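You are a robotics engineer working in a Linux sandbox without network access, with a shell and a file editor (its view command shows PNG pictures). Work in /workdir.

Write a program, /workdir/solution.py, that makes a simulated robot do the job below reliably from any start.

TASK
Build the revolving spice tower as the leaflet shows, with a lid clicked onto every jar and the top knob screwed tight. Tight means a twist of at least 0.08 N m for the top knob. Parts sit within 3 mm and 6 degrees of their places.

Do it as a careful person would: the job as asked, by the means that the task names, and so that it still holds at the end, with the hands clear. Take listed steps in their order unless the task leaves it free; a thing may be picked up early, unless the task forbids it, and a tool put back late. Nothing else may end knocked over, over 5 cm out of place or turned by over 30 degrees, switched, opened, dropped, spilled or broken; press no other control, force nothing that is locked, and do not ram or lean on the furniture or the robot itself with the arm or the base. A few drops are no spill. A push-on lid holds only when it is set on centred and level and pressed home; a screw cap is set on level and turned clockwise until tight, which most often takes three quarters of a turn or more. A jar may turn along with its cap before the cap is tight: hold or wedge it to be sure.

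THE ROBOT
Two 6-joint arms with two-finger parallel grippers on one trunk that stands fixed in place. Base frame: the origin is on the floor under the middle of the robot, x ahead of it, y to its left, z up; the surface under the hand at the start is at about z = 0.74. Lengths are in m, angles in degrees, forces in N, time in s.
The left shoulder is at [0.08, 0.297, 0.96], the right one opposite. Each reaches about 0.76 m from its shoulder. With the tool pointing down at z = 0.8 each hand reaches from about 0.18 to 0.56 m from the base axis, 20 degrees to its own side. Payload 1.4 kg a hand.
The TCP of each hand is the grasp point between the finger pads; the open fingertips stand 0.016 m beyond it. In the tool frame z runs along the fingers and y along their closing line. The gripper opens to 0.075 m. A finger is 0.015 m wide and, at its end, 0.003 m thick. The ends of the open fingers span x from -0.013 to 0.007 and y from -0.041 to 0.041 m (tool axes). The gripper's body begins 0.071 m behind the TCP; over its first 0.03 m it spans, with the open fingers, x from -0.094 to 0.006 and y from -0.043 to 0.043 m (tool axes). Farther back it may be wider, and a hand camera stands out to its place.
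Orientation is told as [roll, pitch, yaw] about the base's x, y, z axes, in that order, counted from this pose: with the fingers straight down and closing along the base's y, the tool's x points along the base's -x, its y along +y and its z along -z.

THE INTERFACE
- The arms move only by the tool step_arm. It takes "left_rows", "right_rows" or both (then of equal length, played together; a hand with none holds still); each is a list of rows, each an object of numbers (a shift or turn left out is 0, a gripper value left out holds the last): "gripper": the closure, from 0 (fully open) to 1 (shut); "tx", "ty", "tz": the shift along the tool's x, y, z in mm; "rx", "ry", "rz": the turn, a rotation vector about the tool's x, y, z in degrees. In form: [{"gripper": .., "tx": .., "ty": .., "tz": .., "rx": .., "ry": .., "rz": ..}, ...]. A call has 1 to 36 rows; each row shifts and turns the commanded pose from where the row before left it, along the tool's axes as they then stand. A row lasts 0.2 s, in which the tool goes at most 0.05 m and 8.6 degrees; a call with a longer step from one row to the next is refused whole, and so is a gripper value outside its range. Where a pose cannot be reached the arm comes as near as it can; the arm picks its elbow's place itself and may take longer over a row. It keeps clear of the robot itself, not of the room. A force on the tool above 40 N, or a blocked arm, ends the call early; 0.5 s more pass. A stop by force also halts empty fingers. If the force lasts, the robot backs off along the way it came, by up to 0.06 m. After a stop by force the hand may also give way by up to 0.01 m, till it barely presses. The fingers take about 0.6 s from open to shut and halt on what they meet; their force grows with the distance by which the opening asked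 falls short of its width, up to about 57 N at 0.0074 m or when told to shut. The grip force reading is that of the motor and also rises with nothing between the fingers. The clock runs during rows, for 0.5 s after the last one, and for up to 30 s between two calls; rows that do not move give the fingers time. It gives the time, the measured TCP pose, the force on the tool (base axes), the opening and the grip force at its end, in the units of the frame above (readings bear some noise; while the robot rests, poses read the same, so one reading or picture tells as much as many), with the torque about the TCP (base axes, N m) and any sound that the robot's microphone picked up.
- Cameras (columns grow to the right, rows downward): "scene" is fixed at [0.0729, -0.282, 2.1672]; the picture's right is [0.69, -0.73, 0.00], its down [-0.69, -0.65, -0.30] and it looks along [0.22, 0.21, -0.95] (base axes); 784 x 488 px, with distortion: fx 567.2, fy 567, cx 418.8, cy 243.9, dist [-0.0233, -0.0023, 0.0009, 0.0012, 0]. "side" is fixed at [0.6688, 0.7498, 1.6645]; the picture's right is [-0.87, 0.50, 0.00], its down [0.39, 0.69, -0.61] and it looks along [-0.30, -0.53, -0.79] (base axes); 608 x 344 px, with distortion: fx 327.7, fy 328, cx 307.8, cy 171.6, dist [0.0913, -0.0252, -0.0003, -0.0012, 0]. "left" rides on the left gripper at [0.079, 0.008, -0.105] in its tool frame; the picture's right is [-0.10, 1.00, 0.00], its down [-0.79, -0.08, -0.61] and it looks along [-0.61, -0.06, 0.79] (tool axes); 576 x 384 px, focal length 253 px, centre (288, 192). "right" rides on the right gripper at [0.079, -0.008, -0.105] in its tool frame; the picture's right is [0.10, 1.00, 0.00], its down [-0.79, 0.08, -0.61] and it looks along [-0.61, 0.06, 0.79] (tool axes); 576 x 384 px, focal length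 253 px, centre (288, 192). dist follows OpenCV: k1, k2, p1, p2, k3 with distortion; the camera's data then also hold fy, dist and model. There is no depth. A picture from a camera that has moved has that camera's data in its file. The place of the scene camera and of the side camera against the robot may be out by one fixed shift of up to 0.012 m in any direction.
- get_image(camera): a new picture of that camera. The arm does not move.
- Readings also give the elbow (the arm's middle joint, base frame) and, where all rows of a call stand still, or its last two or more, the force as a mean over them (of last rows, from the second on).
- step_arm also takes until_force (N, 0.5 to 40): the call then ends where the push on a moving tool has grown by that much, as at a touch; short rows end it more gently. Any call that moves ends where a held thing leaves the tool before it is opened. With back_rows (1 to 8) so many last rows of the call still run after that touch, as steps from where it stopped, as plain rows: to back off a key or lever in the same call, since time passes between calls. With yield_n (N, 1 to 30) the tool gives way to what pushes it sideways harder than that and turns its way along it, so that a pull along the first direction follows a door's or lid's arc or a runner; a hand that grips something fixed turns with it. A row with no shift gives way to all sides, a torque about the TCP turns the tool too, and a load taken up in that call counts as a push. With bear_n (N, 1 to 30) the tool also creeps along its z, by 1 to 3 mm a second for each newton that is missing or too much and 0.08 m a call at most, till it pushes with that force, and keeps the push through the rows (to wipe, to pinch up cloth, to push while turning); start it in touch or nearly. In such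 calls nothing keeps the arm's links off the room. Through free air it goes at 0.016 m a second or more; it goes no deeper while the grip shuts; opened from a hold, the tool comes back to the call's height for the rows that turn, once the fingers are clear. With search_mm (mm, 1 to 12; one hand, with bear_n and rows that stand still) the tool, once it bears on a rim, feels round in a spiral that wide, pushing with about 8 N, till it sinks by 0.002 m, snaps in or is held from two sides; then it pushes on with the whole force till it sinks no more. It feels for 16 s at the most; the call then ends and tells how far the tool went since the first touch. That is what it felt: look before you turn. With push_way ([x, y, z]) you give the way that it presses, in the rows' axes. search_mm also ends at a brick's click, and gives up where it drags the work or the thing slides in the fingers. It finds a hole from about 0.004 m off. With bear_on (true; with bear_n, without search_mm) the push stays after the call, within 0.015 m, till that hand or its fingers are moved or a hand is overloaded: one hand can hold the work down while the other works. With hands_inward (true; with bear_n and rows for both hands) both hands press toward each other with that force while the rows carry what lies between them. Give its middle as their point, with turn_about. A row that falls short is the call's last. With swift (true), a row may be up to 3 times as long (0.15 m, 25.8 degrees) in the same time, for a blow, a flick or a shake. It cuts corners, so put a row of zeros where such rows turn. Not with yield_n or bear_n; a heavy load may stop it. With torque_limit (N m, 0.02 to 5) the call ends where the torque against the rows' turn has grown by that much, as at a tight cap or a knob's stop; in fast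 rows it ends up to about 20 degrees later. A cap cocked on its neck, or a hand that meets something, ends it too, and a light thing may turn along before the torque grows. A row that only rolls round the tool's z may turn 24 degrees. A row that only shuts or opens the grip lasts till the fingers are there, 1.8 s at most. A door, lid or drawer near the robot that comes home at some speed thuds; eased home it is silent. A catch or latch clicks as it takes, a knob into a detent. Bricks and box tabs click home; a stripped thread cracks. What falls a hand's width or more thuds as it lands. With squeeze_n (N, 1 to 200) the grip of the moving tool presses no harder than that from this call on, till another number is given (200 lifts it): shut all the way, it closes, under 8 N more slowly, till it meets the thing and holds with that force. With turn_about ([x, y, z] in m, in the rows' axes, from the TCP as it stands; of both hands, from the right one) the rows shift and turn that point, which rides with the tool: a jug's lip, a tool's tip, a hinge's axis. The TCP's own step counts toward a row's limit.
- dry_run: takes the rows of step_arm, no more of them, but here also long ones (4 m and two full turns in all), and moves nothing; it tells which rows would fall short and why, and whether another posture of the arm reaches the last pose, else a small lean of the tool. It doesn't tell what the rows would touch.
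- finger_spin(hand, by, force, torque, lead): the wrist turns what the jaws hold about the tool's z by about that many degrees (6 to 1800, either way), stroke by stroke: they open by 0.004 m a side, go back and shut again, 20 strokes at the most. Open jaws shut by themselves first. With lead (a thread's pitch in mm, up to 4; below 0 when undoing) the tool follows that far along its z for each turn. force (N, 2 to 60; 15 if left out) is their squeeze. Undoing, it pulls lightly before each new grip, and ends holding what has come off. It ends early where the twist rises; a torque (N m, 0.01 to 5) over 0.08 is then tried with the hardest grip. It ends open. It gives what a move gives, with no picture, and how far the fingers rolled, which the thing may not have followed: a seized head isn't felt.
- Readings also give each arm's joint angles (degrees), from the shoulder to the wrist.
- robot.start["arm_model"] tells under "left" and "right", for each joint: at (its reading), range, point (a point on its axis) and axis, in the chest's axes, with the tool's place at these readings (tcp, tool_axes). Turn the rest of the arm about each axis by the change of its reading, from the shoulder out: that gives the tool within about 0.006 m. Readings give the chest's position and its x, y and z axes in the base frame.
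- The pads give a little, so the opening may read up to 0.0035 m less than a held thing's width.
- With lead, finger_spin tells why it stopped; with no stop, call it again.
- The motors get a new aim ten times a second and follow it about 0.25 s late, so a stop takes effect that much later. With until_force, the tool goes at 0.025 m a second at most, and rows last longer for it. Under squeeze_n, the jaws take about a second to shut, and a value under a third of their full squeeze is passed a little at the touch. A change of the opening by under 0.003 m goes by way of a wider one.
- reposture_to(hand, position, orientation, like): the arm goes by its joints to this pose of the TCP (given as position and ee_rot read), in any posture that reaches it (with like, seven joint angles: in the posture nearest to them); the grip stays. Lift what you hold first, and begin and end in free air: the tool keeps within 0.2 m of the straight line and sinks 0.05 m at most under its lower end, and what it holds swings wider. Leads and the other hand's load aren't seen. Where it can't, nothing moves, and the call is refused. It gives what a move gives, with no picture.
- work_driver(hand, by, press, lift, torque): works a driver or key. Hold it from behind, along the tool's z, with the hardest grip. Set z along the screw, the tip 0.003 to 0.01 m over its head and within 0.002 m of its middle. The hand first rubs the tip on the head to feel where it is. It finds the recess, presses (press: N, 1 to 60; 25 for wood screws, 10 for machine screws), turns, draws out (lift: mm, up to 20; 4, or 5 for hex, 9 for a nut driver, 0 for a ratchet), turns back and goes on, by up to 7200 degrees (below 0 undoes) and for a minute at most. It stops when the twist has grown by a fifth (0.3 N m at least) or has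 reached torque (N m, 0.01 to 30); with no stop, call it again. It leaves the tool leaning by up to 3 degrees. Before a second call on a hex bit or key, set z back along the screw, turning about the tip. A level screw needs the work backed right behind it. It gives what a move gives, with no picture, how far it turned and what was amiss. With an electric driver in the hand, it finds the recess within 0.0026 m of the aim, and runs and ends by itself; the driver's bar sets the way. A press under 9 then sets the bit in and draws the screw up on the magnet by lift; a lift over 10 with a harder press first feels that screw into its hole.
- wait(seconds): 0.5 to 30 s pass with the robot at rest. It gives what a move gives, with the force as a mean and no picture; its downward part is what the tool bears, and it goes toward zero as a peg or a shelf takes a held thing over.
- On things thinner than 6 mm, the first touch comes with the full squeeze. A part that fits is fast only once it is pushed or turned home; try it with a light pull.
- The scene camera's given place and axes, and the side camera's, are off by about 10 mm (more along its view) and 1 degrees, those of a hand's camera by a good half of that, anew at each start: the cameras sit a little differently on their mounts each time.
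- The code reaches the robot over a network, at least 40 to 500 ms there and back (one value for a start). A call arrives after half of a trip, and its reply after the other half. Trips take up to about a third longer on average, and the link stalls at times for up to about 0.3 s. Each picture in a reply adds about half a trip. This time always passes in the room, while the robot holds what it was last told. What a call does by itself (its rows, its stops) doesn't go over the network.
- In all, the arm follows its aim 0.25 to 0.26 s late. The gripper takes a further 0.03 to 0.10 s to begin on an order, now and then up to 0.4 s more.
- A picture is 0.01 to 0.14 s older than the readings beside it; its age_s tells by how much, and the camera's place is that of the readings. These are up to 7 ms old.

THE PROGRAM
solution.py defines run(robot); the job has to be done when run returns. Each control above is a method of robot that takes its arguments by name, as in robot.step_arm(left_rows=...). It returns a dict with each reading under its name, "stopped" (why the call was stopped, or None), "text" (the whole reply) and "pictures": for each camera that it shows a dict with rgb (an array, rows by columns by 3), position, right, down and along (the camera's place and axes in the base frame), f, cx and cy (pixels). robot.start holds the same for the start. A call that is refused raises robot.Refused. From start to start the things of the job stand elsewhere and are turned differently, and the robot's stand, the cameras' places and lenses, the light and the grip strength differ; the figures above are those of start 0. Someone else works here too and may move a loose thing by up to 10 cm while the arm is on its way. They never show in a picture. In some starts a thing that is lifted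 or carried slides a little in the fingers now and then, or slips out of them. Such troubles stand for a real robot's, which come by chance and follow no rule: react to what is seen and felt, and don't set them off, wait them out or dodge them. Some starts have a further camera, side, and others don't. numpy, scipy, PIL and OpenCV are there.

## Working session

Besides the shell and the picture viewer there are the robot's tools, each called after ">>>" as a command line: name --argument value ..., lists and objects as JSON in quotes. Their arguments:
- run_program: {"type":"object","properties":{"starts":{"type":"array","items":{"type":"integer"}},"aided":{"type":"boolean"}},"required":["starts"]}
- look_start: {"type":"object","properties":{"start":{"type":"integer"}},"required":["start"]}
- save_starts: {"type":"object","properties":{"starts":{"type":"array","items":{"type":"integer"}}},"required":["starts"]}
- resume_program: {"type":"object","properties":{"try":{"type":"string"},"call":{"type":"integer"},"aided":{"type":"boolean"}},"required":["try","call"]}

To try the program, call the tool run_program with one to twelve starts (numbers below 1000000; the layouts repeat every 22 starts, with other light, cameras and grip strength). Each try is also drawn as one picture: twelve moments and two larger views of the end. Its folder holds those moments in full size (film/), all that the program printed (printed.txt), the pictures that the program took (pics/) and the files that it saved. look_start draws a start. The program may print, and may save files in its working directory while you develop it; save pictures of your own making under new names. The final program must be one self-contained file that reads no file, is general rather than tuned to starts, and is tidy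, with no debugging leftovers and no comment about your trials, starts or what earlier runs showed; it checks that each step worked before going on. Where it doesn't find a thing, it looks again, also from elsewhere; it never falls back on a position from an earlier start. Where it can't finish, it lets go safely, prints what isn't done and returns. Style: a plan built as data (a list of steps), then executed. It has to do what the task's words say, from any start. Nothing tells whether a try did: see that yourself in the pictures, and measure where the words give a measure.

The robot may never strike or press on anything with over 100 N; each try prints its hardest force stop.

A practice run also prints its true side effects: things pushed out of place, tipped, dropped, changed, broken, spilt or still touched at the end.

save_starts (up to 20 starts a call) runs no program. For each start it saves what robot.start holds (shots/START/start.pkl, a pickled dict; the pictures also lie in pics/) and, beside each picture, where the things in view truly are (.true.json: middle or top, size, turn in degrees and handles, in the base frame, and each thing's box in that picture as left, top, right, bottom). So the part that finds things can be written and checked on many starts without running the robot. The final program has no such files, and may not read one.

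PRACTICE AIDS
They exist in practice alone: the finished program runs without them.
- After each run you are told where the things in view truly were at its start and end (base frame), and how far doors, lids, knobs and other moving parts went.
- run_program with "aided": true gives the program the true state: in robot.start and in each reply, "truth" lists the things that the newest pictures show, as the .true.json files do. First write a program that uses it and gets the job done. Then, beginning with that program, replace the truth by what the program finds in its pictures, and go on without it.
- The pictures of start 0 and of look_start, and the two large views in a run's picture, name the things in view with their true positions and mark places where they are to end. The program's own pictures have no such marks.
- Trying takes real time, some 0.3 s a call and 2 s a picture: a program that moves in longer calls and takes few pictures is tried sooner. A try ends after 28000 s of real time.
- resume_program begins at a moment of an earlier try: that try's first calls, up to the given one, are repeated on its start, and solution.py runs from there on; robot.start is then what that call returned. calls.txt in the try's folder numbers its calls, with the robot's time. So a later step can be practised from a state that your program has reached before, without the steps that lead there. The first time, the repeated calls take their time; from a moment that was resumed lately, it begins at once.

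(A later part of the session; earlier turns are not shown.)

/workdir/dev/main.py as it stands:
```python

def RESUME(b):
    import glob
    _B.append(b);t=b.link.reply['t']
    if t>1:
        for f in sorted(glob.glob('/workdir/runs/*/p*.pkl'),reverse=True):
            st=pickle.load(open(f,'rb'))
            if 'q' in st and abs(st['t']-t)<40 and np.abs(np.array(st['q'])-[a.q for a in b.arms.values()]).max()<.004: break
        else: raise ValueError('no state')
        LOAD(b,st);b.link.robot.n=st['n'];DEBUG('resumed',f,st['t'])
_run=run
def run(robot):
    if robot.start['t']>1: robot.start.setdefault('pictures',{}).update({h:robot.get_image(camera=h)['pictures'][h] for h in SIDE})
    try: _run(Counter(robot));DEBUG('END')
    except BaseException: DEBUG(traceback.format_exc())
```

```bash
cd /workdir; wc -l src/*.py dev/dbg.py dev/main.py; cat dev/mk.sh; cat src/shapes.py
```

```text
   251 src/arm.py
   207 src/bench.py
   106 src/calibration.py
   275 src/finder.py
   186 src/grasps.py
   232 src/handling.py
   333 src/job.py
   173 src/kin.py
    96 src/shapes.py
   136 src/space.py
   254 src/survey.py
   166 src/tower.py
   192 src/vision.py
    61 dev/dbg.py
    15 dev/main.py
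  2683 total
cd /workdir; cat src/{kin,shapes,vision,calibration,survey,finder,arm,space,grasps,bench,tower,handling,job}.py dev/dbg.py dev/main.py "$@" > solution.py

# ---------------------------------------------------------------- the parts

TABLE_Z, MAT_Z = 0.74, 0.749
MM = 0.001
GREY = np.array([1, 1, 1], np.float32) / 3
TINTS = {"brown": (0.5, -0.8, -0.2), "cream": (0.3, 0.4, 0.3), "glass": (0.2, 0.3, 0.5),
         "red": (0.7, -0.7, 0), "yellow": (0.2, 0.6, -0.7), "mat": (-0.7, 0, 0.7)}


class Shape:
    """A kind of part as upright tubes (x, y, outer radius, inner radius, bottom, top), given in mm.

    tint is the mix of red, green and blue in which it stands out; it has its colour up to the height
    painted. glints are the rings (radius, height) that shine on a clear part.
    """

    def __init__(self, name, colour, count, tubes, glints=(), painted=1000):
        self.name, self.colour, self.count = name, colour, count
        self.tint = np.array(TINTS[colour], np.float32)
        self.tubes, self.glints, self.painted = np.array(tubes) * MM, np.array(glints) * MM, painted * MM
        self.radius = self.tubes[:, 2].max()
        self.height = self.tubes[:, 5].max()
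        self.base, self.crown = self.tubes[0, 2], self.tubes[self.tubes[:, 5].argmax(), 2]
        self.flip = pose(rot_y(math.pi), UP * self.height)
        self.pockets = self.tubes[np.abs(self.tubes[:, :2]).sum(1) > 0]

    def dulled(self, shaded=False):
        """The shape as it is judged from close by: without glints, and in the shade without its colour."""
        shape = copy.copy(self)
        shape.glints, shape.painted = (), 0 if shaded else self.painted
        return shape


def pockets(at, outer, inner, bottom, top):
    return [(at * x, at * y, outer, inner, bottom, top) for x, y in ((1, 0), (0, 1), (-1, 0), (0, -1))]


FOOT = Shape("foot", "brown", 1, [(0, 0, 70, 0, 4.3, 8), (0, 0, 5.5, 0, 18, 168), (0, 0, 3, 0, 168, 178)], painted=9)
LARGE_CAROUSEL = Shape("large carousel", "brown", 1,
                       [(0, 0, 73, 0, 0.6, 3.7), (0, 0, 12, 5.8, 3.7, 30)] + pockets(46, 25.7, 22.7, 3.8, 15))
SMALL_CAROUSEL = Shape("small carousel", "cream", 1,
                       [(0, 0, 65, 0, 2, 3.7), (0, 0, 12, 5.9, 3.7, 62)] + pockets(42, 21.7, 18.7, 3.7, 15), painted=0)
LARGE_JAR = Shape("large jar", "glass", 4, [(0, 0, 22, 0, 1.3, 46.5), (0, 0, 20, 18.2, 46.5, 55)],
                  glints=[(19.1, 55), (20.8, 46.6)], painted=0)
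SMALL_JAR = Shape("small jar", "glass", 4, [(0, 0, 18, 0, 1.3, 37.5), (0, 0, 16, 14.2, 37.5, 46)],
                  glints=[(15.1, 46), (16.8, 37.6)], painted=0)
LARGE_LID = Shape("red lid", "red", 4, [(0, 0, 23, 0, 1.1, 12.5)])
SMALL_LID = Shape("yellow lid", "yellow", 4, [(0, 0, 19, 0, 1.1, 12.5)])
SPACER = Shape("spacer tube", "cream", 1, [(0, 0, 11, 6.2, 1.3, 55)], painted=0)
KNOB = Shape("top knob", "brown", 1, [(0, 0, 10, 0, 0, 14), (0, 0, 16, 0, 14, 25.6)], painted=0)
SHAPES = [FOOT, LARGE_CAROUSEL, SMALL_CAROUSEL, LARGE_LID, SMALL_LID, KNOB, SPACER, LARGE_JAR, SMALL_JAR]


class Part:
    """A part and its best known pose; the origin is the middle of its underside.

    rivals are other poses that a close view has yet to rule out. Once the part is built in, seat is its pose
    on the tower's foot; fast tells that it has clicked on or is tight.
    """

    def __init__(self, shape, T):
        self.shape, self.T, self.rivals = shape, T, []
        self.seat, self.fast = None, False

    @property
    def place(self):
        return self.T[:3, 3]

    @property
    def axis(self):
        return self.T[:3, 2]

    @property
    def middle(self):
        return self.place + self.axis * self.shape.height / 2

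    @property
    def top(self):
        return self.place + self.axis * self.shape.height

    @property
    def upside_down(self):
        return self.axis[2] < -0.7

    def readings(self):
        """The poses that the part may be taken to have: either end of a lying tube may be its top."""
        ends = 2 if self.shape is SPACER and self.axis[2] < 0.7 else 1
        return [self.T, self.T @ self.shape.flip][:ends]

    def edges(self, view):
        return outline(self.shape, self.T, view) + (self.shape.tint,)

    def in_sight(self, view):
        ring = self.middle + self.shape.radius * np.array([(1, 0, 0), (-1, 0, 0), (0, 1, 0), (0, -1, 0)])
        return view.shows(view.project(np.vstack([ring, self.place, self.middle]))).any()
```

```bash
cd /workdir; cat src/survey.py src/finder.py
```

```text
# ---------------------------------------------------------------- making all cameras agree

FIRM = 1e-5


class Mat:
    """The grey mat; T is the middle of its top."""

    HALF = np.array([0.15, 0.38])

    def __init__(self, T):
        self.T = T

    def edges(self, view):
        eye = apply(inverse(self.T), view.eye)
        corners = np.array([(1, -1, 0), (-1, -1, 0), (-1, 1, 0), (1, 1, 0)]) * (*self.HALF, 0)
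        points, tangents = [], []
        for a, b in zip(corners, np.roll(corners, -1, 0)):
            from_outside = np.cross(b - a, eye - a)[2] > 0
            points.append(np.linspace(a, b, 42)[1:-1] + from_outside * UP * (TABLE_Z - MAT_Z))
            tangents.append(np.tile(unit(b - a), (40, 1)))
        return np.vstack(points), np.vstack(tangents), np.full(160, RIM), np.float32(TINTS["mat"])

    def in_sight(self, view):
        return True

    def beyond(self, points):
        local = (np.asarray(points)[..., :2] - self.T[:2, 3]) @ self.T[:2, :2]
        return np.abs(local) - self.HALF, np.sign(local)

    def depth(self, points):
        """How far the points lie inside the mat's sides."""
        return -self.beyond(points)[0].max(-1)

    def outward(self, point):
        """The level direction that leads from the mat to a point near its edge."""
        beyond, sign = self.beyond(point)
        return self.T[:3, :2] @ unit(sign * (np.maximum(beyond, 0) + 1e-6 * (beyond == beyond.max())))


class Sighting:
    """Points of a thing, and the lines (pixel place and normal) on which a view shows them."""

    def __init__(self, view, thing, points, uv, normals, noise):
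        self.view, self.thing, self.points, self.uv, self.normals, self.noise = view, thing, points, uv, normals, noise

    def misses(self):
        """The misses in pixels, and how they grow with a nudge of the camera and of the thing."""
        points = apply(self.thing.T, self.points)
        slope = self.view.slopes(points, self.normals)
        return (((self.view.project(points) - self.uv) * self.normals).sum(1),
                -np.hstack([slope, np.cross(points - self.view.eye, slope)]),
                np.hstack([slope, np.cross(points - self.thing.T[:3, 3], slope)]))


def open_edges(view, thing, others):
    """The edges of a thing that nothing hides: points, pixel places, normals, kinds and tint."""
    points, tangents, kinds, tint = thing.edges(view)
    world = apply(thing.T, points)
    uv, normals = view.normals(world, tangents @ thing.T[:3, :3].T)
    keep = view.shows(uv)
    rays = unit(world - view.eye)
    for other in others:
        if other is not thing and keep.any():
            near = np.linalg.norm(np.cross(rays, other.middle - view.eye), axis=1) < other.shape.radius + other.shape.height / 2
            if near.any():
                keep[near] &= ~hidden(other.shape, other.T, world[near], view.eye, MM)
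    return points[keep], uv[keep], normals[keep], kinds[keep], tint


def sight(view, thing, others, reach):
    """Finds a thing's edges within reach pixels of where they are expected; None if too few show."""
    if not thing.in_sight(view):
        return None
    points, uv, normals, kinds, tint = open_edges(view, thing, others)
    if len(points) < 8:
        return None
    offset, contrast = find_edges(view, uv, normals, kinds, tint, reach)
    keep = contrast > 4
    if keep.sum() < 8:
        return None
    noise = np.hypot(0.4, 6 / contrast[keep]) * max(1.0, keep.sum() / 40) ** 0.25
    return Sighting(view, thing, points[keep], (uv + offset[:, None] * normals)[keep], normals[keep], noise)


def lid_blobs(view):
    """The shape and pixel place of every whole blob with a lid's colour and size."""
    found = []
    for shape in (LARGE_LID, SMALL_LID):
        mask = (colour_share(view.image, shape.colour) > 0.5).astype(np.uint8)
        mask = cv2.morphologyEx(mask, cv2.MORPH_OPEN, np.ones((3, 3)))
        for contour in cv2.findContours(mask, cv2.RETR_EXTERNAL, cv2.CHAIN_APPROX_NONE)[0]:
            uv = contour[:, 0].astype(float)
            if len(uv) < 20 or not view.shows(uv).all() or (view.rays(uv)[:, 2] > -0.45).any():
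                continue
            flat = view.on_plane(uv, MAT_Z + 0.004)[:, :2].astype(np.float32)
            middle, sides, _ = cv2.minAreaRect(flat / MM)
            sides = np.array(sides) * MM / (2 * shape.radius)
            if sides.min() > 0.75 and sides.max() < 1.6 and cv2.contourArea(flat) > 1.9 * shape.radius ** 2:
                found.append((shape, view.project([middle[0] * MM, middle[1] * MM, MAT_Z + 0.004])))
    return found


def find_mat(view):
    """The grey mat, from the overhead view: roughly by its colour, then by its edges."""
    step = 0.003
    xs, ys = np.arange(0.1, 0.85, step), np.arange(-0.75, 0.75, step)
    uv = view.project(grid(xs, ys, [MAT_Z]).reshape(len(xs), len(ys), 3))
    warm = cv2.GaussianBlur(warmth(sample(view.image, uv)), (0, 0), 1)
    slope = np.hypot(*np.gradient(warm))
    best = (0, None)
    for limit in np.arange(-0.05, 0.25, 0.02):
        mask = cv2.morphologyEx(((warm < limit) & view.shows(uv)).astype(np.uint8), cv2.MORPH_OPEN, np.ones((9, 9)))
        for contour in cv2.findContours(mask, cv2.RETR_EXTERNAL, cv2.CHAIN_APPROX_NONE)[0]:
            box = cv2.minAreaRect(contour)
            short, long = np.sort(box[1]) * step
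            if 0.25 < short < 0.35 and 0.65 < long < 0.85:
                corners = cv2.boxPoints(box)
                on_sides = np.mean([abs(cv2.pointPolygonTest(corners, (float(u), float(v)), True)) < 2
                                    for u, v in contour[::8, 0]])
                filled = cv2.contourArea(cv2.convexHull(contour)) / np.prod(box[1])
                sharp = np.median(slope[contour[:, 0, 1], contour[:, 0, 0]])
                best = max(best, (on_sides * sharp * filled ** 4, corners), key=lambda b: b[0])
    if best[1] is None:
        return None
    corners = best[1][:, ::-1] * step + (xs[0], ys[0])
    long = max(corners[1] - corners[0], corners[2] - corners[1], key=np.linalg.norm)
    turns = wrapped(-2 * math.atan2(*long)) / 2 + np.radians(np.arange(-5, 5.1, 0.4))
    mats = [Mat(pose(rot_z(turn), (*corners.mean(0), MAT_Z))) for turn in turns]
    soft = copy.copy(view)
    soft.image = cv2.GaussianBlur(view.image, (0, 0), 4)
    return max(mats, key=lambda mat: slide_to_match(mat, [soft], [], level_shifts(0.05, 0.002)))


class Survey:
    """Adjusts the arms' calibrations, the cameras and the things seen until all pictures agree."""

    FIXED_CAMERA = np.array([0.012] * 3 + [0.018] * 3)
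    HAND_CAMERA = np.array([0.0004] * 3 + [0.0015] * 3)

    def __init__(self, views, calibrations, mat):
        self.views, self.calibrations, self.mat = views, calibrations, mat

    def expected(self, view):
        """Where the calibration puts a hand's camera, and how that moves with each of its values."""
        cal = self.calibrations[view.camera]
        T = cal.tool(view.q, view.drive) @ cal.mount
        moves = [difference(cal.tool(view.q, view.drive, cal.values + step) @ cal.mount, T)
                 for step in 1e-5 * np.eye(len(cal.values))]
        return T, np.array(moves).T / 1e-5

    def match_lids(self, hand, lids):
        """Pairs the lid blobs in a hand's views with the lids, as one error of the arm best explains."""
        pairs, spread = [], self.calibrations[hand].SPREAD
        for view in (v for v in self.views if v.camera == hand):
            by_values = self.expected(view)[1] * spread
            for number, (shape, uv) in enumerate(lid_blobs(view)):
                for lid in (l for l in lids if l.shape is shape):
                    seen = Sighting(view, lid, np.tile(UP * shape.height / 2, (2, 1)), uv, np.eye(2), 1.5)
                    miss, by_camera, by_lid = seen.misses()
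                    x, y = lid.place[:2] - (0.45, 0)
                    by_scene = by_lid[:, :2] @ [[0.03, 0, -0.02 * y, 0.02 * x], [0, 0.03, 0.02 * x, 0.02 * y]]
                    pairs.append((seen, (id(view), number), miss, np.hstack([by_camera @ by_values, by_scene])))
        if not pairs:
            return []
        misses, slopes = np.array([p[2] for p in pairs]), np.array([p[3] for p in pairs])
        same_blob = np.array([[a[1] == b[1] for a in pairs] for b in pairs])
        best = (0, [])
        for first in range(len(pairs)):
            error, cover = np.zeros(slopes.shape[2]), np.eye(slopes.shape[2])
            left, chosen, merit = np.ones(len(pairs), bool), [], 0
            while left.any():
                miss = misses + slopes @ error
                doubt = np.linalg.inv(slopes @ cover @ slopes.transpose(0, 2, 1) + 4.0 ** 2 * np.eye(2))
                surprise = np.where(left, np.einsum("ni,nij,nj->n", miss, doubt, miss), np.inf)
                k = surprise.argmin() if chosen else first
                if surprise[k] > 12:
                    break
                gain = cover @ slopes[k].T @ doubt[k]
                error, cover = error - gain @ miss[k], cover - gain @ slopes[k] @ cover
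                chosen.append(pairs[k][0])
                merit += 12 - surprise[k]
                left &= ~same_blob[k]
            best = max(best, (merit, chosen), key=lambda b: b[0])
        return best[1]

    def adjust(self, sightings, slack, tolerance, rounds=2):
        """Gauss-Newton over everything; slack tells how far each thing may be nudged in a round."""
        hands = [h for h in self.calibrations if any(v.camera == h for v in self.views)]
        slack = {**slack, self.mat: (1, 1, FIRM, FIRM, FIRM, 1)}
        items = self.views + list(slack)
        index = {id(item): np.arange(6) + 6 * k for k, item in enumerate(items)}
        width = len(Calibration.USUAL)
        index.update({h: np.arange(width) + 6 * len(items) + width * k for k, h in enumerate(hands)})
        size = 6 * len(items) + width * len(hands)
        for _ in range(rounds):
            H, g = np.zeros((size, size)), np.zeros(size)

            def add(keys, J, miss, weight):
                at = np.concatenate([index[key] for key in keys])
                H[np.ix_(at, at)] += J.T * weight @ J
                g[at] += J.T * weight @ miss

            for seen in sightings:
                miss, by_camera, by_thing = seen.misses()
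                add((id(seen.view), id(seen.thing)), np.hstack([by_camera, by_thing]), miss,
                    1 / (1 + (miss / tolerance) ** 2) / seen.noise ** 2)
            for view in self.views:
                if view.camera in hands:
                    T, by_values = self.expected(view)
                    add((id(view), view.camera), np.hstack([np.eye(6), -by_values]), difference(view.T, T),
                        self.HAND_CAMERA ** -2)
                else:
                    add((id(view),), np.eye(6), difference(view.T, view.given), self.FIXED_CAMERA ** -2)
            for hand in hands:
                cal = self.calibrations[hand]
                add((hand,), np.eye(width), cal.values - cal.USUAL, cal.SPREAD ** -2)
            for thing, loose in slack.items():
                add((id(thing),), np.eye(6), np.zeros(6), np.asarray(loose) ** -2.0)
            step = -np.linalg.solve(H, g)
            for item in items:
                item.T = nudged(item.T, step[index[id(item)]])
            for hand in hands:
                self.calibrations[hand].values += step[index[hand]]

    def polish(self, slack, reaches):
        """Adjusts everything to the edges of the mat and of these parts."""
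        for reach in reaches:
            sightings = [seen for view in self.views for thing in [*slack, self.mat]
                         if (seen := sight(view, thing, slack, reach))]
            self.adjust(sightings, slack, reach / 4)
        return sightings

    def begin(self, overhead):
        """A first calibration, on the lids and the sides of the mat."""
        lids, sightings = [], []
        for shape, uv in lid_blobs(overhead):
            lid = Part(shape, pose(None, overhead.on_plane(uv, MAT_Z + 0.003) - UP * shape.height / 2))
            lid.T[2, 3] = np.interp(self.mat.depth(lid.place), (-0.02, 0.005), (TABLE_Z, MAT_Z))
            lids.append(lid)
            sightings.append(Sighting(overhead, lid, np.tile(UP * shape.height / 2, (2, 1)), uv, np.eye(2), 0.7))
        for hand in self.calibrations:
            sightings += self.match_lids(hand, lids)
        lids = [lid for lid in lids if sum(seen.thing is lid for seen in sightings) > 1]
        sightings = [seen for seen in sightings if seen.thing in lids]
        sightings.append(sight(overhead, self.mat, lids, 8))
        slack = {lid: (1, 1, FIRM, FIRM, FIRM, FIRM) for lid in lids}
        for tolerance in (100, 10, 3):
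            self.adjust(sightings, slack, tolerance)
        for lid in lids:
            if -0.03 < self.mat.depth(lid.place) < 0.01:
                slack[lid] = (1, 1, 0.003, 0.1, 0.1, FIRM)
        return self.polish(slack, (10, 6, 4, 3))

# ---------------------------------------------------------------- finding the parts

LEAFLET_HALF, LEAFLET_PROFILE = 0.22, ((-0.005, 0), (0.13, 0.28), (0.22, 0))
FAINT, PLAIN, CERTAIN = 0.36, 0.45, 0.72
SEARCH_ORDER = [(LARGE_LID,), (SMALL_LID,), (FOOT, LARGE_CAROUSEL), (SMALL_CAROUSEL,), (KNOB,),
                (SMALL_JAR, LARGE_JAR, SPACER)]


class Site:
    """The table, the mat on it and the leaflet that stands behind the mat."""

    def __init__(self, overhead, mat):
        self.mat = mat
        self.middle = mat.T[:3, 3]
        self.xs = self.middle[0] + np.arange(-0.3, 0.37, 0.004)
        self.ys = self.middle[1] + np.arange(-0.63, 0.63, 0.004)
        self.floor = grid(self.xs, self.ys, [TABLE_Z]).reshape(len(self.xs), len(self.ys), 3)
        uv = overhead.project(self.floor)
        colours, shown = sample(overhead.image, uv), overhead.shows(uv)
        wood = self.opened((warmth(colours) > 0.25) & shown, 3)
        self.front = self.near_edge(wood)
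        bare = ~wood & shown
        self.leaflet = self.tent(bare & (self.floor[..., 0] > self.middle[0]) & (mat.depth(self.floor) < -0.01)
                                 & (np.abs(self.floor[..., 1] - self.middle[1]) < 0.4))
        self.floor[..., 2] = self.ground(self.floor)

    @staticmethod
    def opened(mask, size):
        return cv2.morphologyEx(mask.astype(np.uint8), cv2.MORPH_OPEN, np.ones((size, size))) > 0

    def near_edge(self, mask):
        """The two ends of the straight side that a patch on the table turns to the robot."""
        points = np.array([(self.xs[column.argmax()], y) for column, y in zip(mask.T, self.ys) if column.any()])
        lines = zip(points[::3], points[len(points) // 3::3])
        x, y = points[max((np.abs((points - a) @ (unit(b - a)[::-1] * (1, -1))) < 0.006 for a, b in lines), key=sum)].T
        return np.stack([np.polyval(np.polyfit(y, x, 1), y[[0, -1]]), y[[0, -1]]], 1)

    def tent(self, pale):
        """The leaflet's frame: x runs backward from the middle of its lower edge."""
        patches = cv2.findContours(np.uint8(self.opened(pale, 3)), cv2.RETR_EXTERNAL, cv2.CHAIN_APPROX_SIMPLE)[0]
        if not patches or cv2.contourArea(paper := max(patches, key=cv2.contourArea)) < 500:
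            return pose(None, (*self.middle[:2] + (0.19, 0), TABLE_Z))
        a, b = self.near_edge(cv2.fillConvexPoly(np.zeros(pale.shape, np.uint8), cv2.convexHull(paper), 1))
        return pose(rot_z(math.atan2(a[0] - b[0], b[1] - a[1])), (*(a + b) / 2, TABLE_Z))

    def cover_leaflet(self, view):
        corners = apply(self.leaflet, [(x, y * LEAFLET_HALF, z) for x, z in LEAFLET_PROFILE for y in np.linspace(-1, 1, 9)])
        ahead = (corners - view.eye) @ view.T[:3, 2] > 0.02
        if ahead.sum() > 2:
            view.cover(corners[ahead])

    def ground(self, points):
        return np.where(self.mat.depth(points) > 0, MAT_Z, TABLE_Z)

    def behind_front(self, points):
        (x0, y0), (x1, y1) = self.front
        return points[..., 0] - x0 - (points[..., 1] - y0) * (x1 - x0) / (y1 - y0)

    def inside_table(self, points):
        return np.min([self.behind_front(points), points[..., 1] - self.ys[0], self.ys[-1] - points[..., 1]], 0)

    def standing(self, shape, base, middle):
        """The poses in which a part may stand about here on a base of this radius, also astride the mat's edge."""
        depth = self.mat.depth(middle)
        spins = [rot_z(a) for a in np.radians(np.arange(0, 90, 6) if len(shape.pockets) else [0])]
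        levels = [MAT_Z] * int(depth > -0.025) + [TABLE_Z] * int(depth < 0.025 - base)
        poses = [pose(spin, (*middle[:2], z)) for z in levels for spin in spins]
        for span in (1.05, 1.35, 1.8) if -base - 0.03 < depth < 0.015 else ():
            tilt = math.asin(min((MAT_Z - TABLE_Z) / (span * base), 0.5))
            R = rot(np.cross(UP, self.mat.outward(middle)) * tilt)
            place = (*middle[:2] - R[:2, 2] * shape.height / 2, TABLE_Z + base * math.sin(tilt))
            poses += [pose(R @ spin, place) for spin in spins]
        return poses

    def postures(self, shape, middle):
        """Groups of poses in which a part may rest about here: standing, on its side and upside down."""
        yield self.standing(shape, shape.base, middle)
        if shape.radius < 0.05:
            turns = [rot_z(a) @ rot_y(math.pi / 2) for a in np.radians(np.arange(0, 360, 15))]
            levels = set(self.ground(middle + level_shifts(0.02, 0.02)))
            yield [pose(R, (*middle[:2], z + shape.radius) - R[:, 2] * shape.height / 2) for z in levels for R in turns]
            yield [T @ shape.flip for T in self.standing(shape, shape.crown, middle)]

    def slack(self, part):
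        """Stands a part exactly plumb where it must be, and tells how its pose is still free."""
        shape, depth = part.shape, self.mat.depth(min(part.place, part.top, key=lambda end: end[2]))
        over, base = (shape.flip, shape.crown) if part.axis[2] < 0 else (np.eye(4), shape.base)
        if abs(part.axis[2]) > math.cos(0.003 / base) and not 0.004 - base < depth < -0.002:
            part.T = pose(upright(part.T @ over)[:3, :3], (*part.middle[:2], MAT_Z if depth > -0.003 else TABLE_Z)) @ over
            return 1, 1, FIRM, FIRM, FIRM, 1 if len(shape.pockets) else FIRM
        return 1, 1, 0.002, 0.1, 0.1, 0.1

    def settle(self, part):
        """Raises a part that was fitted as sunk into the bench."""
        points = np.vstack(hull_points(part))
        part.T = shifted(part.T, UP * max(self.ground(points).min() - points[:, 2].min(), 0))

    def share(self, view, colour):
        """For each pixel: how surely it shows a part of this colour, and whether that can be told there."""
        if colour not in ("glass", "cream"):
            return colour_share(view.image, colour), view.free
        rows, columns = view.free.shape
        coarse = view.on_plane(grid(np.arange(0.5, rows, 2), np.arange(0.5, columns, 2))[:, ::-1], MAT_Z - 0.004)
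        on_mat, on_table = (cv2.resize(d.reshape(rows // 2, -1).astype(np.float32), (columns, rows))
                            for d in (self.mat.depth(coarse), self.inside_table(coarse)))
        mat, wood = (on_mat > 0.006) & (view.free > 0), (on_mat < -0.008) & (on_table > 0.004) & (view.free > 0)
        soft = cv2.GaussianBlur(view.image, (0, 0), 1.2)
        share = ramp(warmth(soft), 0.29, 0.22)
        if mat.sum() > 100:
            usual = np.median(soft[mat], 0)
            paler = np.maximum(ramp(warmth(soft) - warmth(usual), 0.015, 0.04), ramp(soft[..., 0] / usual[0], 1.3, 1.6))
            share = np.where(mat, paler, share)
        return share, (mat | wood).astype(np.float32)


def upright(T):
    """T turned the shortest way, about its origin, till its z axis points up."""
    lean = np.cross(T[:3, 2], UP)
    return nudged(T, np.r_[0, 0, 0, unit(lean) * math.atan2(np.linalg.norm(lean), T[2, 2])])


def match(part, views, others, shifts=np.zeros((1, 3))):
    """From 0 to 1, how plainly the views show the part when it is moved by each of the shifts.

    Where a view has a map of patches, the part must also fill its patch and end where that ends.
    """
    edged, edges, filled, fills = np.zeros(len(shifts)), 1.0, 0, 0
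    for view in views:
        points, _, normals, kinds, tint = open_edges(view, part, others)
        if len(points) < 8:
            continue
        weight, some = math.sqrt(len(points)), slice(None, None, len(points) // 90 + 1)
        points, normals, kinds = points[some], np.float32(normals[some]), kinds[some]
        uv = view.project(apply(part.T, points))
        if len(shifts) > 1:
            moved = np.stack([view.project(apply(part.T, points) + MM * e) - uv for e in np.eye(3)])
            uv = uv + np.tensordot(shifts / MM, moved, 1)
        uv = np.float32(uv).reshape(len(shifts), -1, 2)
        contrast = edge_contrast(view, uv, normals, kinds, tint)
        plain = (kinds == CREASE) | (kinds == PALE_RIM)
        along = normals[plain, ::-1] * np.float32([1, -1])
        contrast[:, plain] -= edge_contrast(view, uv[:, plain], along, kinds[plain], tint)
        light = sample(view.image, uv[len(uv) // 2]).mean()
        edged += np.tanh(contrast / (1 + 0.07 * light)).mean(1) * weight
        edges += weight
        rim = (kinds >= RIM) & (points[:, 2] < 0.1)
        if view.patches is not None and rim.any():
            inner, outer = (sample(view.patches, uv[:, rim] + k * normals[rim]) for k in (-2, 3))
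            filled += (inner - outer).mean(1) * weight
            fills += (np.abs(inner) + np.abs(outer)).mean(1) * weight
    return edged / edges if np.ndim(fills) == 0 else (edged / edges + filled / (fills + 8)) / 2


def slide_to_match(part, views, others, shifts):
    scores = match(part, views, others, shifts)
    part.T = shifted(part.T, shifts[scores.argmax()])
    return scores.max()


def level_shifts(span, step):
    line = np.arange(-span, span + step / 2, step)
    return grid(line, line, [0])


def fit_pose(part, views, others, slack, reaches=(4, 3, 2.5), frame=None, riders=()):
    """Nudges a part onto its edges and those of the parts it bears, and tells how plainly it then shows.

    slack is how far it may shift along, and turn about, the axes of the frame (the base's if left out).
    """
    start, loose = part.T, np.diag(np.asarray(slack, float))
    if frame is not None:
        R = frame[:3, :3]
        loose = np.block([[R, np.cross(R.T, part.place - frame[:3, 3]).T], [0 * R, R]]) @ loose
    firmness = np.linalg.inv(loose).T @ np.linalg.inv(loose)
    for reach in reaches:
        H, g = firmness, firmness @ difference(part.T, start)
        for seen in filter(None, (sight(view, thing, others, reach) for view in views for thing in (part, *riders))):
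            miss, _, J = seen.misses()
            J[:, 3:] += np.cross(seen.thing.place - part.place, J[:, :3])
            weight = 1 / (1 + (4 * miss / reach) ** 2) / seen.noise ** 2
            H, g = H + J.T * weight @ J, g + J.T * weight @ miss
        twist, pivot = -np.linalg.solve(H, g), part.place
        for thing in (part, *riders):
            thing.T = shifted(turned(thing.T, pivot, twist[3:]), twist[:3])
    return match(part, views, others)[0]


def best_views(views, place, count=5):
    showing = [view for view in views if view.shows(view.project(place[None]))[0]]
    return sorted(showing, key=lambda v: (v.camera != "scene") * np.linalg.norm(v.eye - place) / v.f[0])[:count]


def recognise(site, shapes, place, views, others):
    """Parts of these shapes in their best poses about here, each with how plainly it shows."""
    views, results = best_views(views, place), []
    for groups in zip(*(site.postures(shape, place) for shape in shapes)):
        for shape, poses in zip(shapes, groups):
            guesses = [Part(shape, T) for T in poses]
            scores = [slide_to_match(part, views, others, level_shifts(0.02, 0.0025)) for part in guesses]
            for k in np.argsort(scores)[-3:]:
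                fit_pose(guesses[k], views, others, site.slack(guesses[k]))
                score = fit_pose(guesses[k], views, others, site.slack(guesses[k]))
                results.append((score - 0.15 * guesses[k].upside_down, guesses[k]))
        if results and max(score for score, _ in results) > CERTAIN:
            break
    return results


def hull_points(part):
    a = np.linspace(0, 2 * np.pi, 16, endpoint=False)
    return [apply(part.T, np.vstack([np.stack([x + outer * np.cos(a), y + outer * np.sin(a), z + 0 * a], 1)
                                     for z in (bottom, top)])) for x, y, outer, _, bottom, top in part.shape.tubes]


def with_patches(site, view, colour, known):
    """The view with a map: 1 on this colour where no known part explains it, -1 off it, 0 where unsure."""
    masked, view = copy.copy(view), copy.copy(view)
    masked.free = view.free.copy()
    for corners in (c for part in known if part.in_sight(view) for c in hull_points(part)):
        masked.cover(corners)
    share, sure = site.share(masked, colour)
    view.patches = np.float32((2 * share - 1) * sure)
    return view


def likely_places(site, shape, views):
    """Where the views agree on a patch of about the shape's size, best first."""
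    total, weight = 0, 0.3
    spots = site.floor + UP * min(shape.height / 2, 0.02) * (shape.radius < 0.05)
    for view in views:
        patch = sample(view.patches, view.project(spots)) * unit(view.eye - spots)[..., 2] ** 4
        total, weight = total + np.maximum(patch, 0), weight + np.abs(patch)
    disc = cv2.getStructuringElement(cv2.MORPH_ELLIPSE, (2 * int(shape.radius / 0.004) + 1,) * 2)
    heat = cv2.filter2D(total / weight * (site.inside_table(spots) > -0.01), -1, disc / disc.sum())
    heat = cv2.GaussianBlur(heat, (0, 0), 1)
    peaks = (heat == cv2.dilate(heat, disc, iterations=2)) & (heat > (0.15 if shape.radius < 0.05 else 0.4))
    return list(spots[peaks][np.argsort(-heat[peaks])])


def overlap(a, b):
    return np.linalg.norm((a.middle - b.middle)[:2]) < (a.shape.radius + b.shape.radius) * 0.8


def rival_poses(part, others, disturbed):
    """The poses that a part may be in after all: as it was also made out, or end for end if it lies or was disturbed."""
    poses = [part.T]
    for other in (part, *others):
        if other.shape is part.shape and part.shape.radius < 0.05 and overlap(part, other):
            ends = [other.T, other.T @ part.shape.flip][:2 if disturbed or other.axis[2] < 0.7 else 1]
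            for T in ends:
                agreements = np.array(poses)[:, :3, 2] @ T[:3, 2]
                if (np.abs(agreements) if part.shape is SPACER else agreements).max() < 0.85:
                    poses.append(T)
    return poses[1:]


def find_parts(site, views, wanted, known=()):
    """Looks for one part of each shape in wanted; a second round finds those that a neighbour outshone."""
    found, wanted = [], list(wanted)
    for group in SEARCH_ORDER * 2:
        shapes = [shape for shape in group if shape in wanted]
        if not shapes:
            continue
        others = [*known, *found]
        marked = [with_patches(site, view, shapes[0].colour, others) for view in views]
        places = likely_places(site, shapes[0], marked)[:sum(wanted.count(s) for s in shapes) + 3]
        results = sorted((result for place in places for result in recognise(site, shapes, place, marked, others)),
                         key=lambda result: -result[0])
        for score, part in results:
            if score > PLAIN and part.shape in wanted and not any(overlap(part, p) for p in [*known, *found]):
                part.rivals = rival_poses(part, [other for mark, other in results if mark > score - 0.12], bool(known))
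                wanted.remove(part.shape)
                found.append(part)
    return found
```

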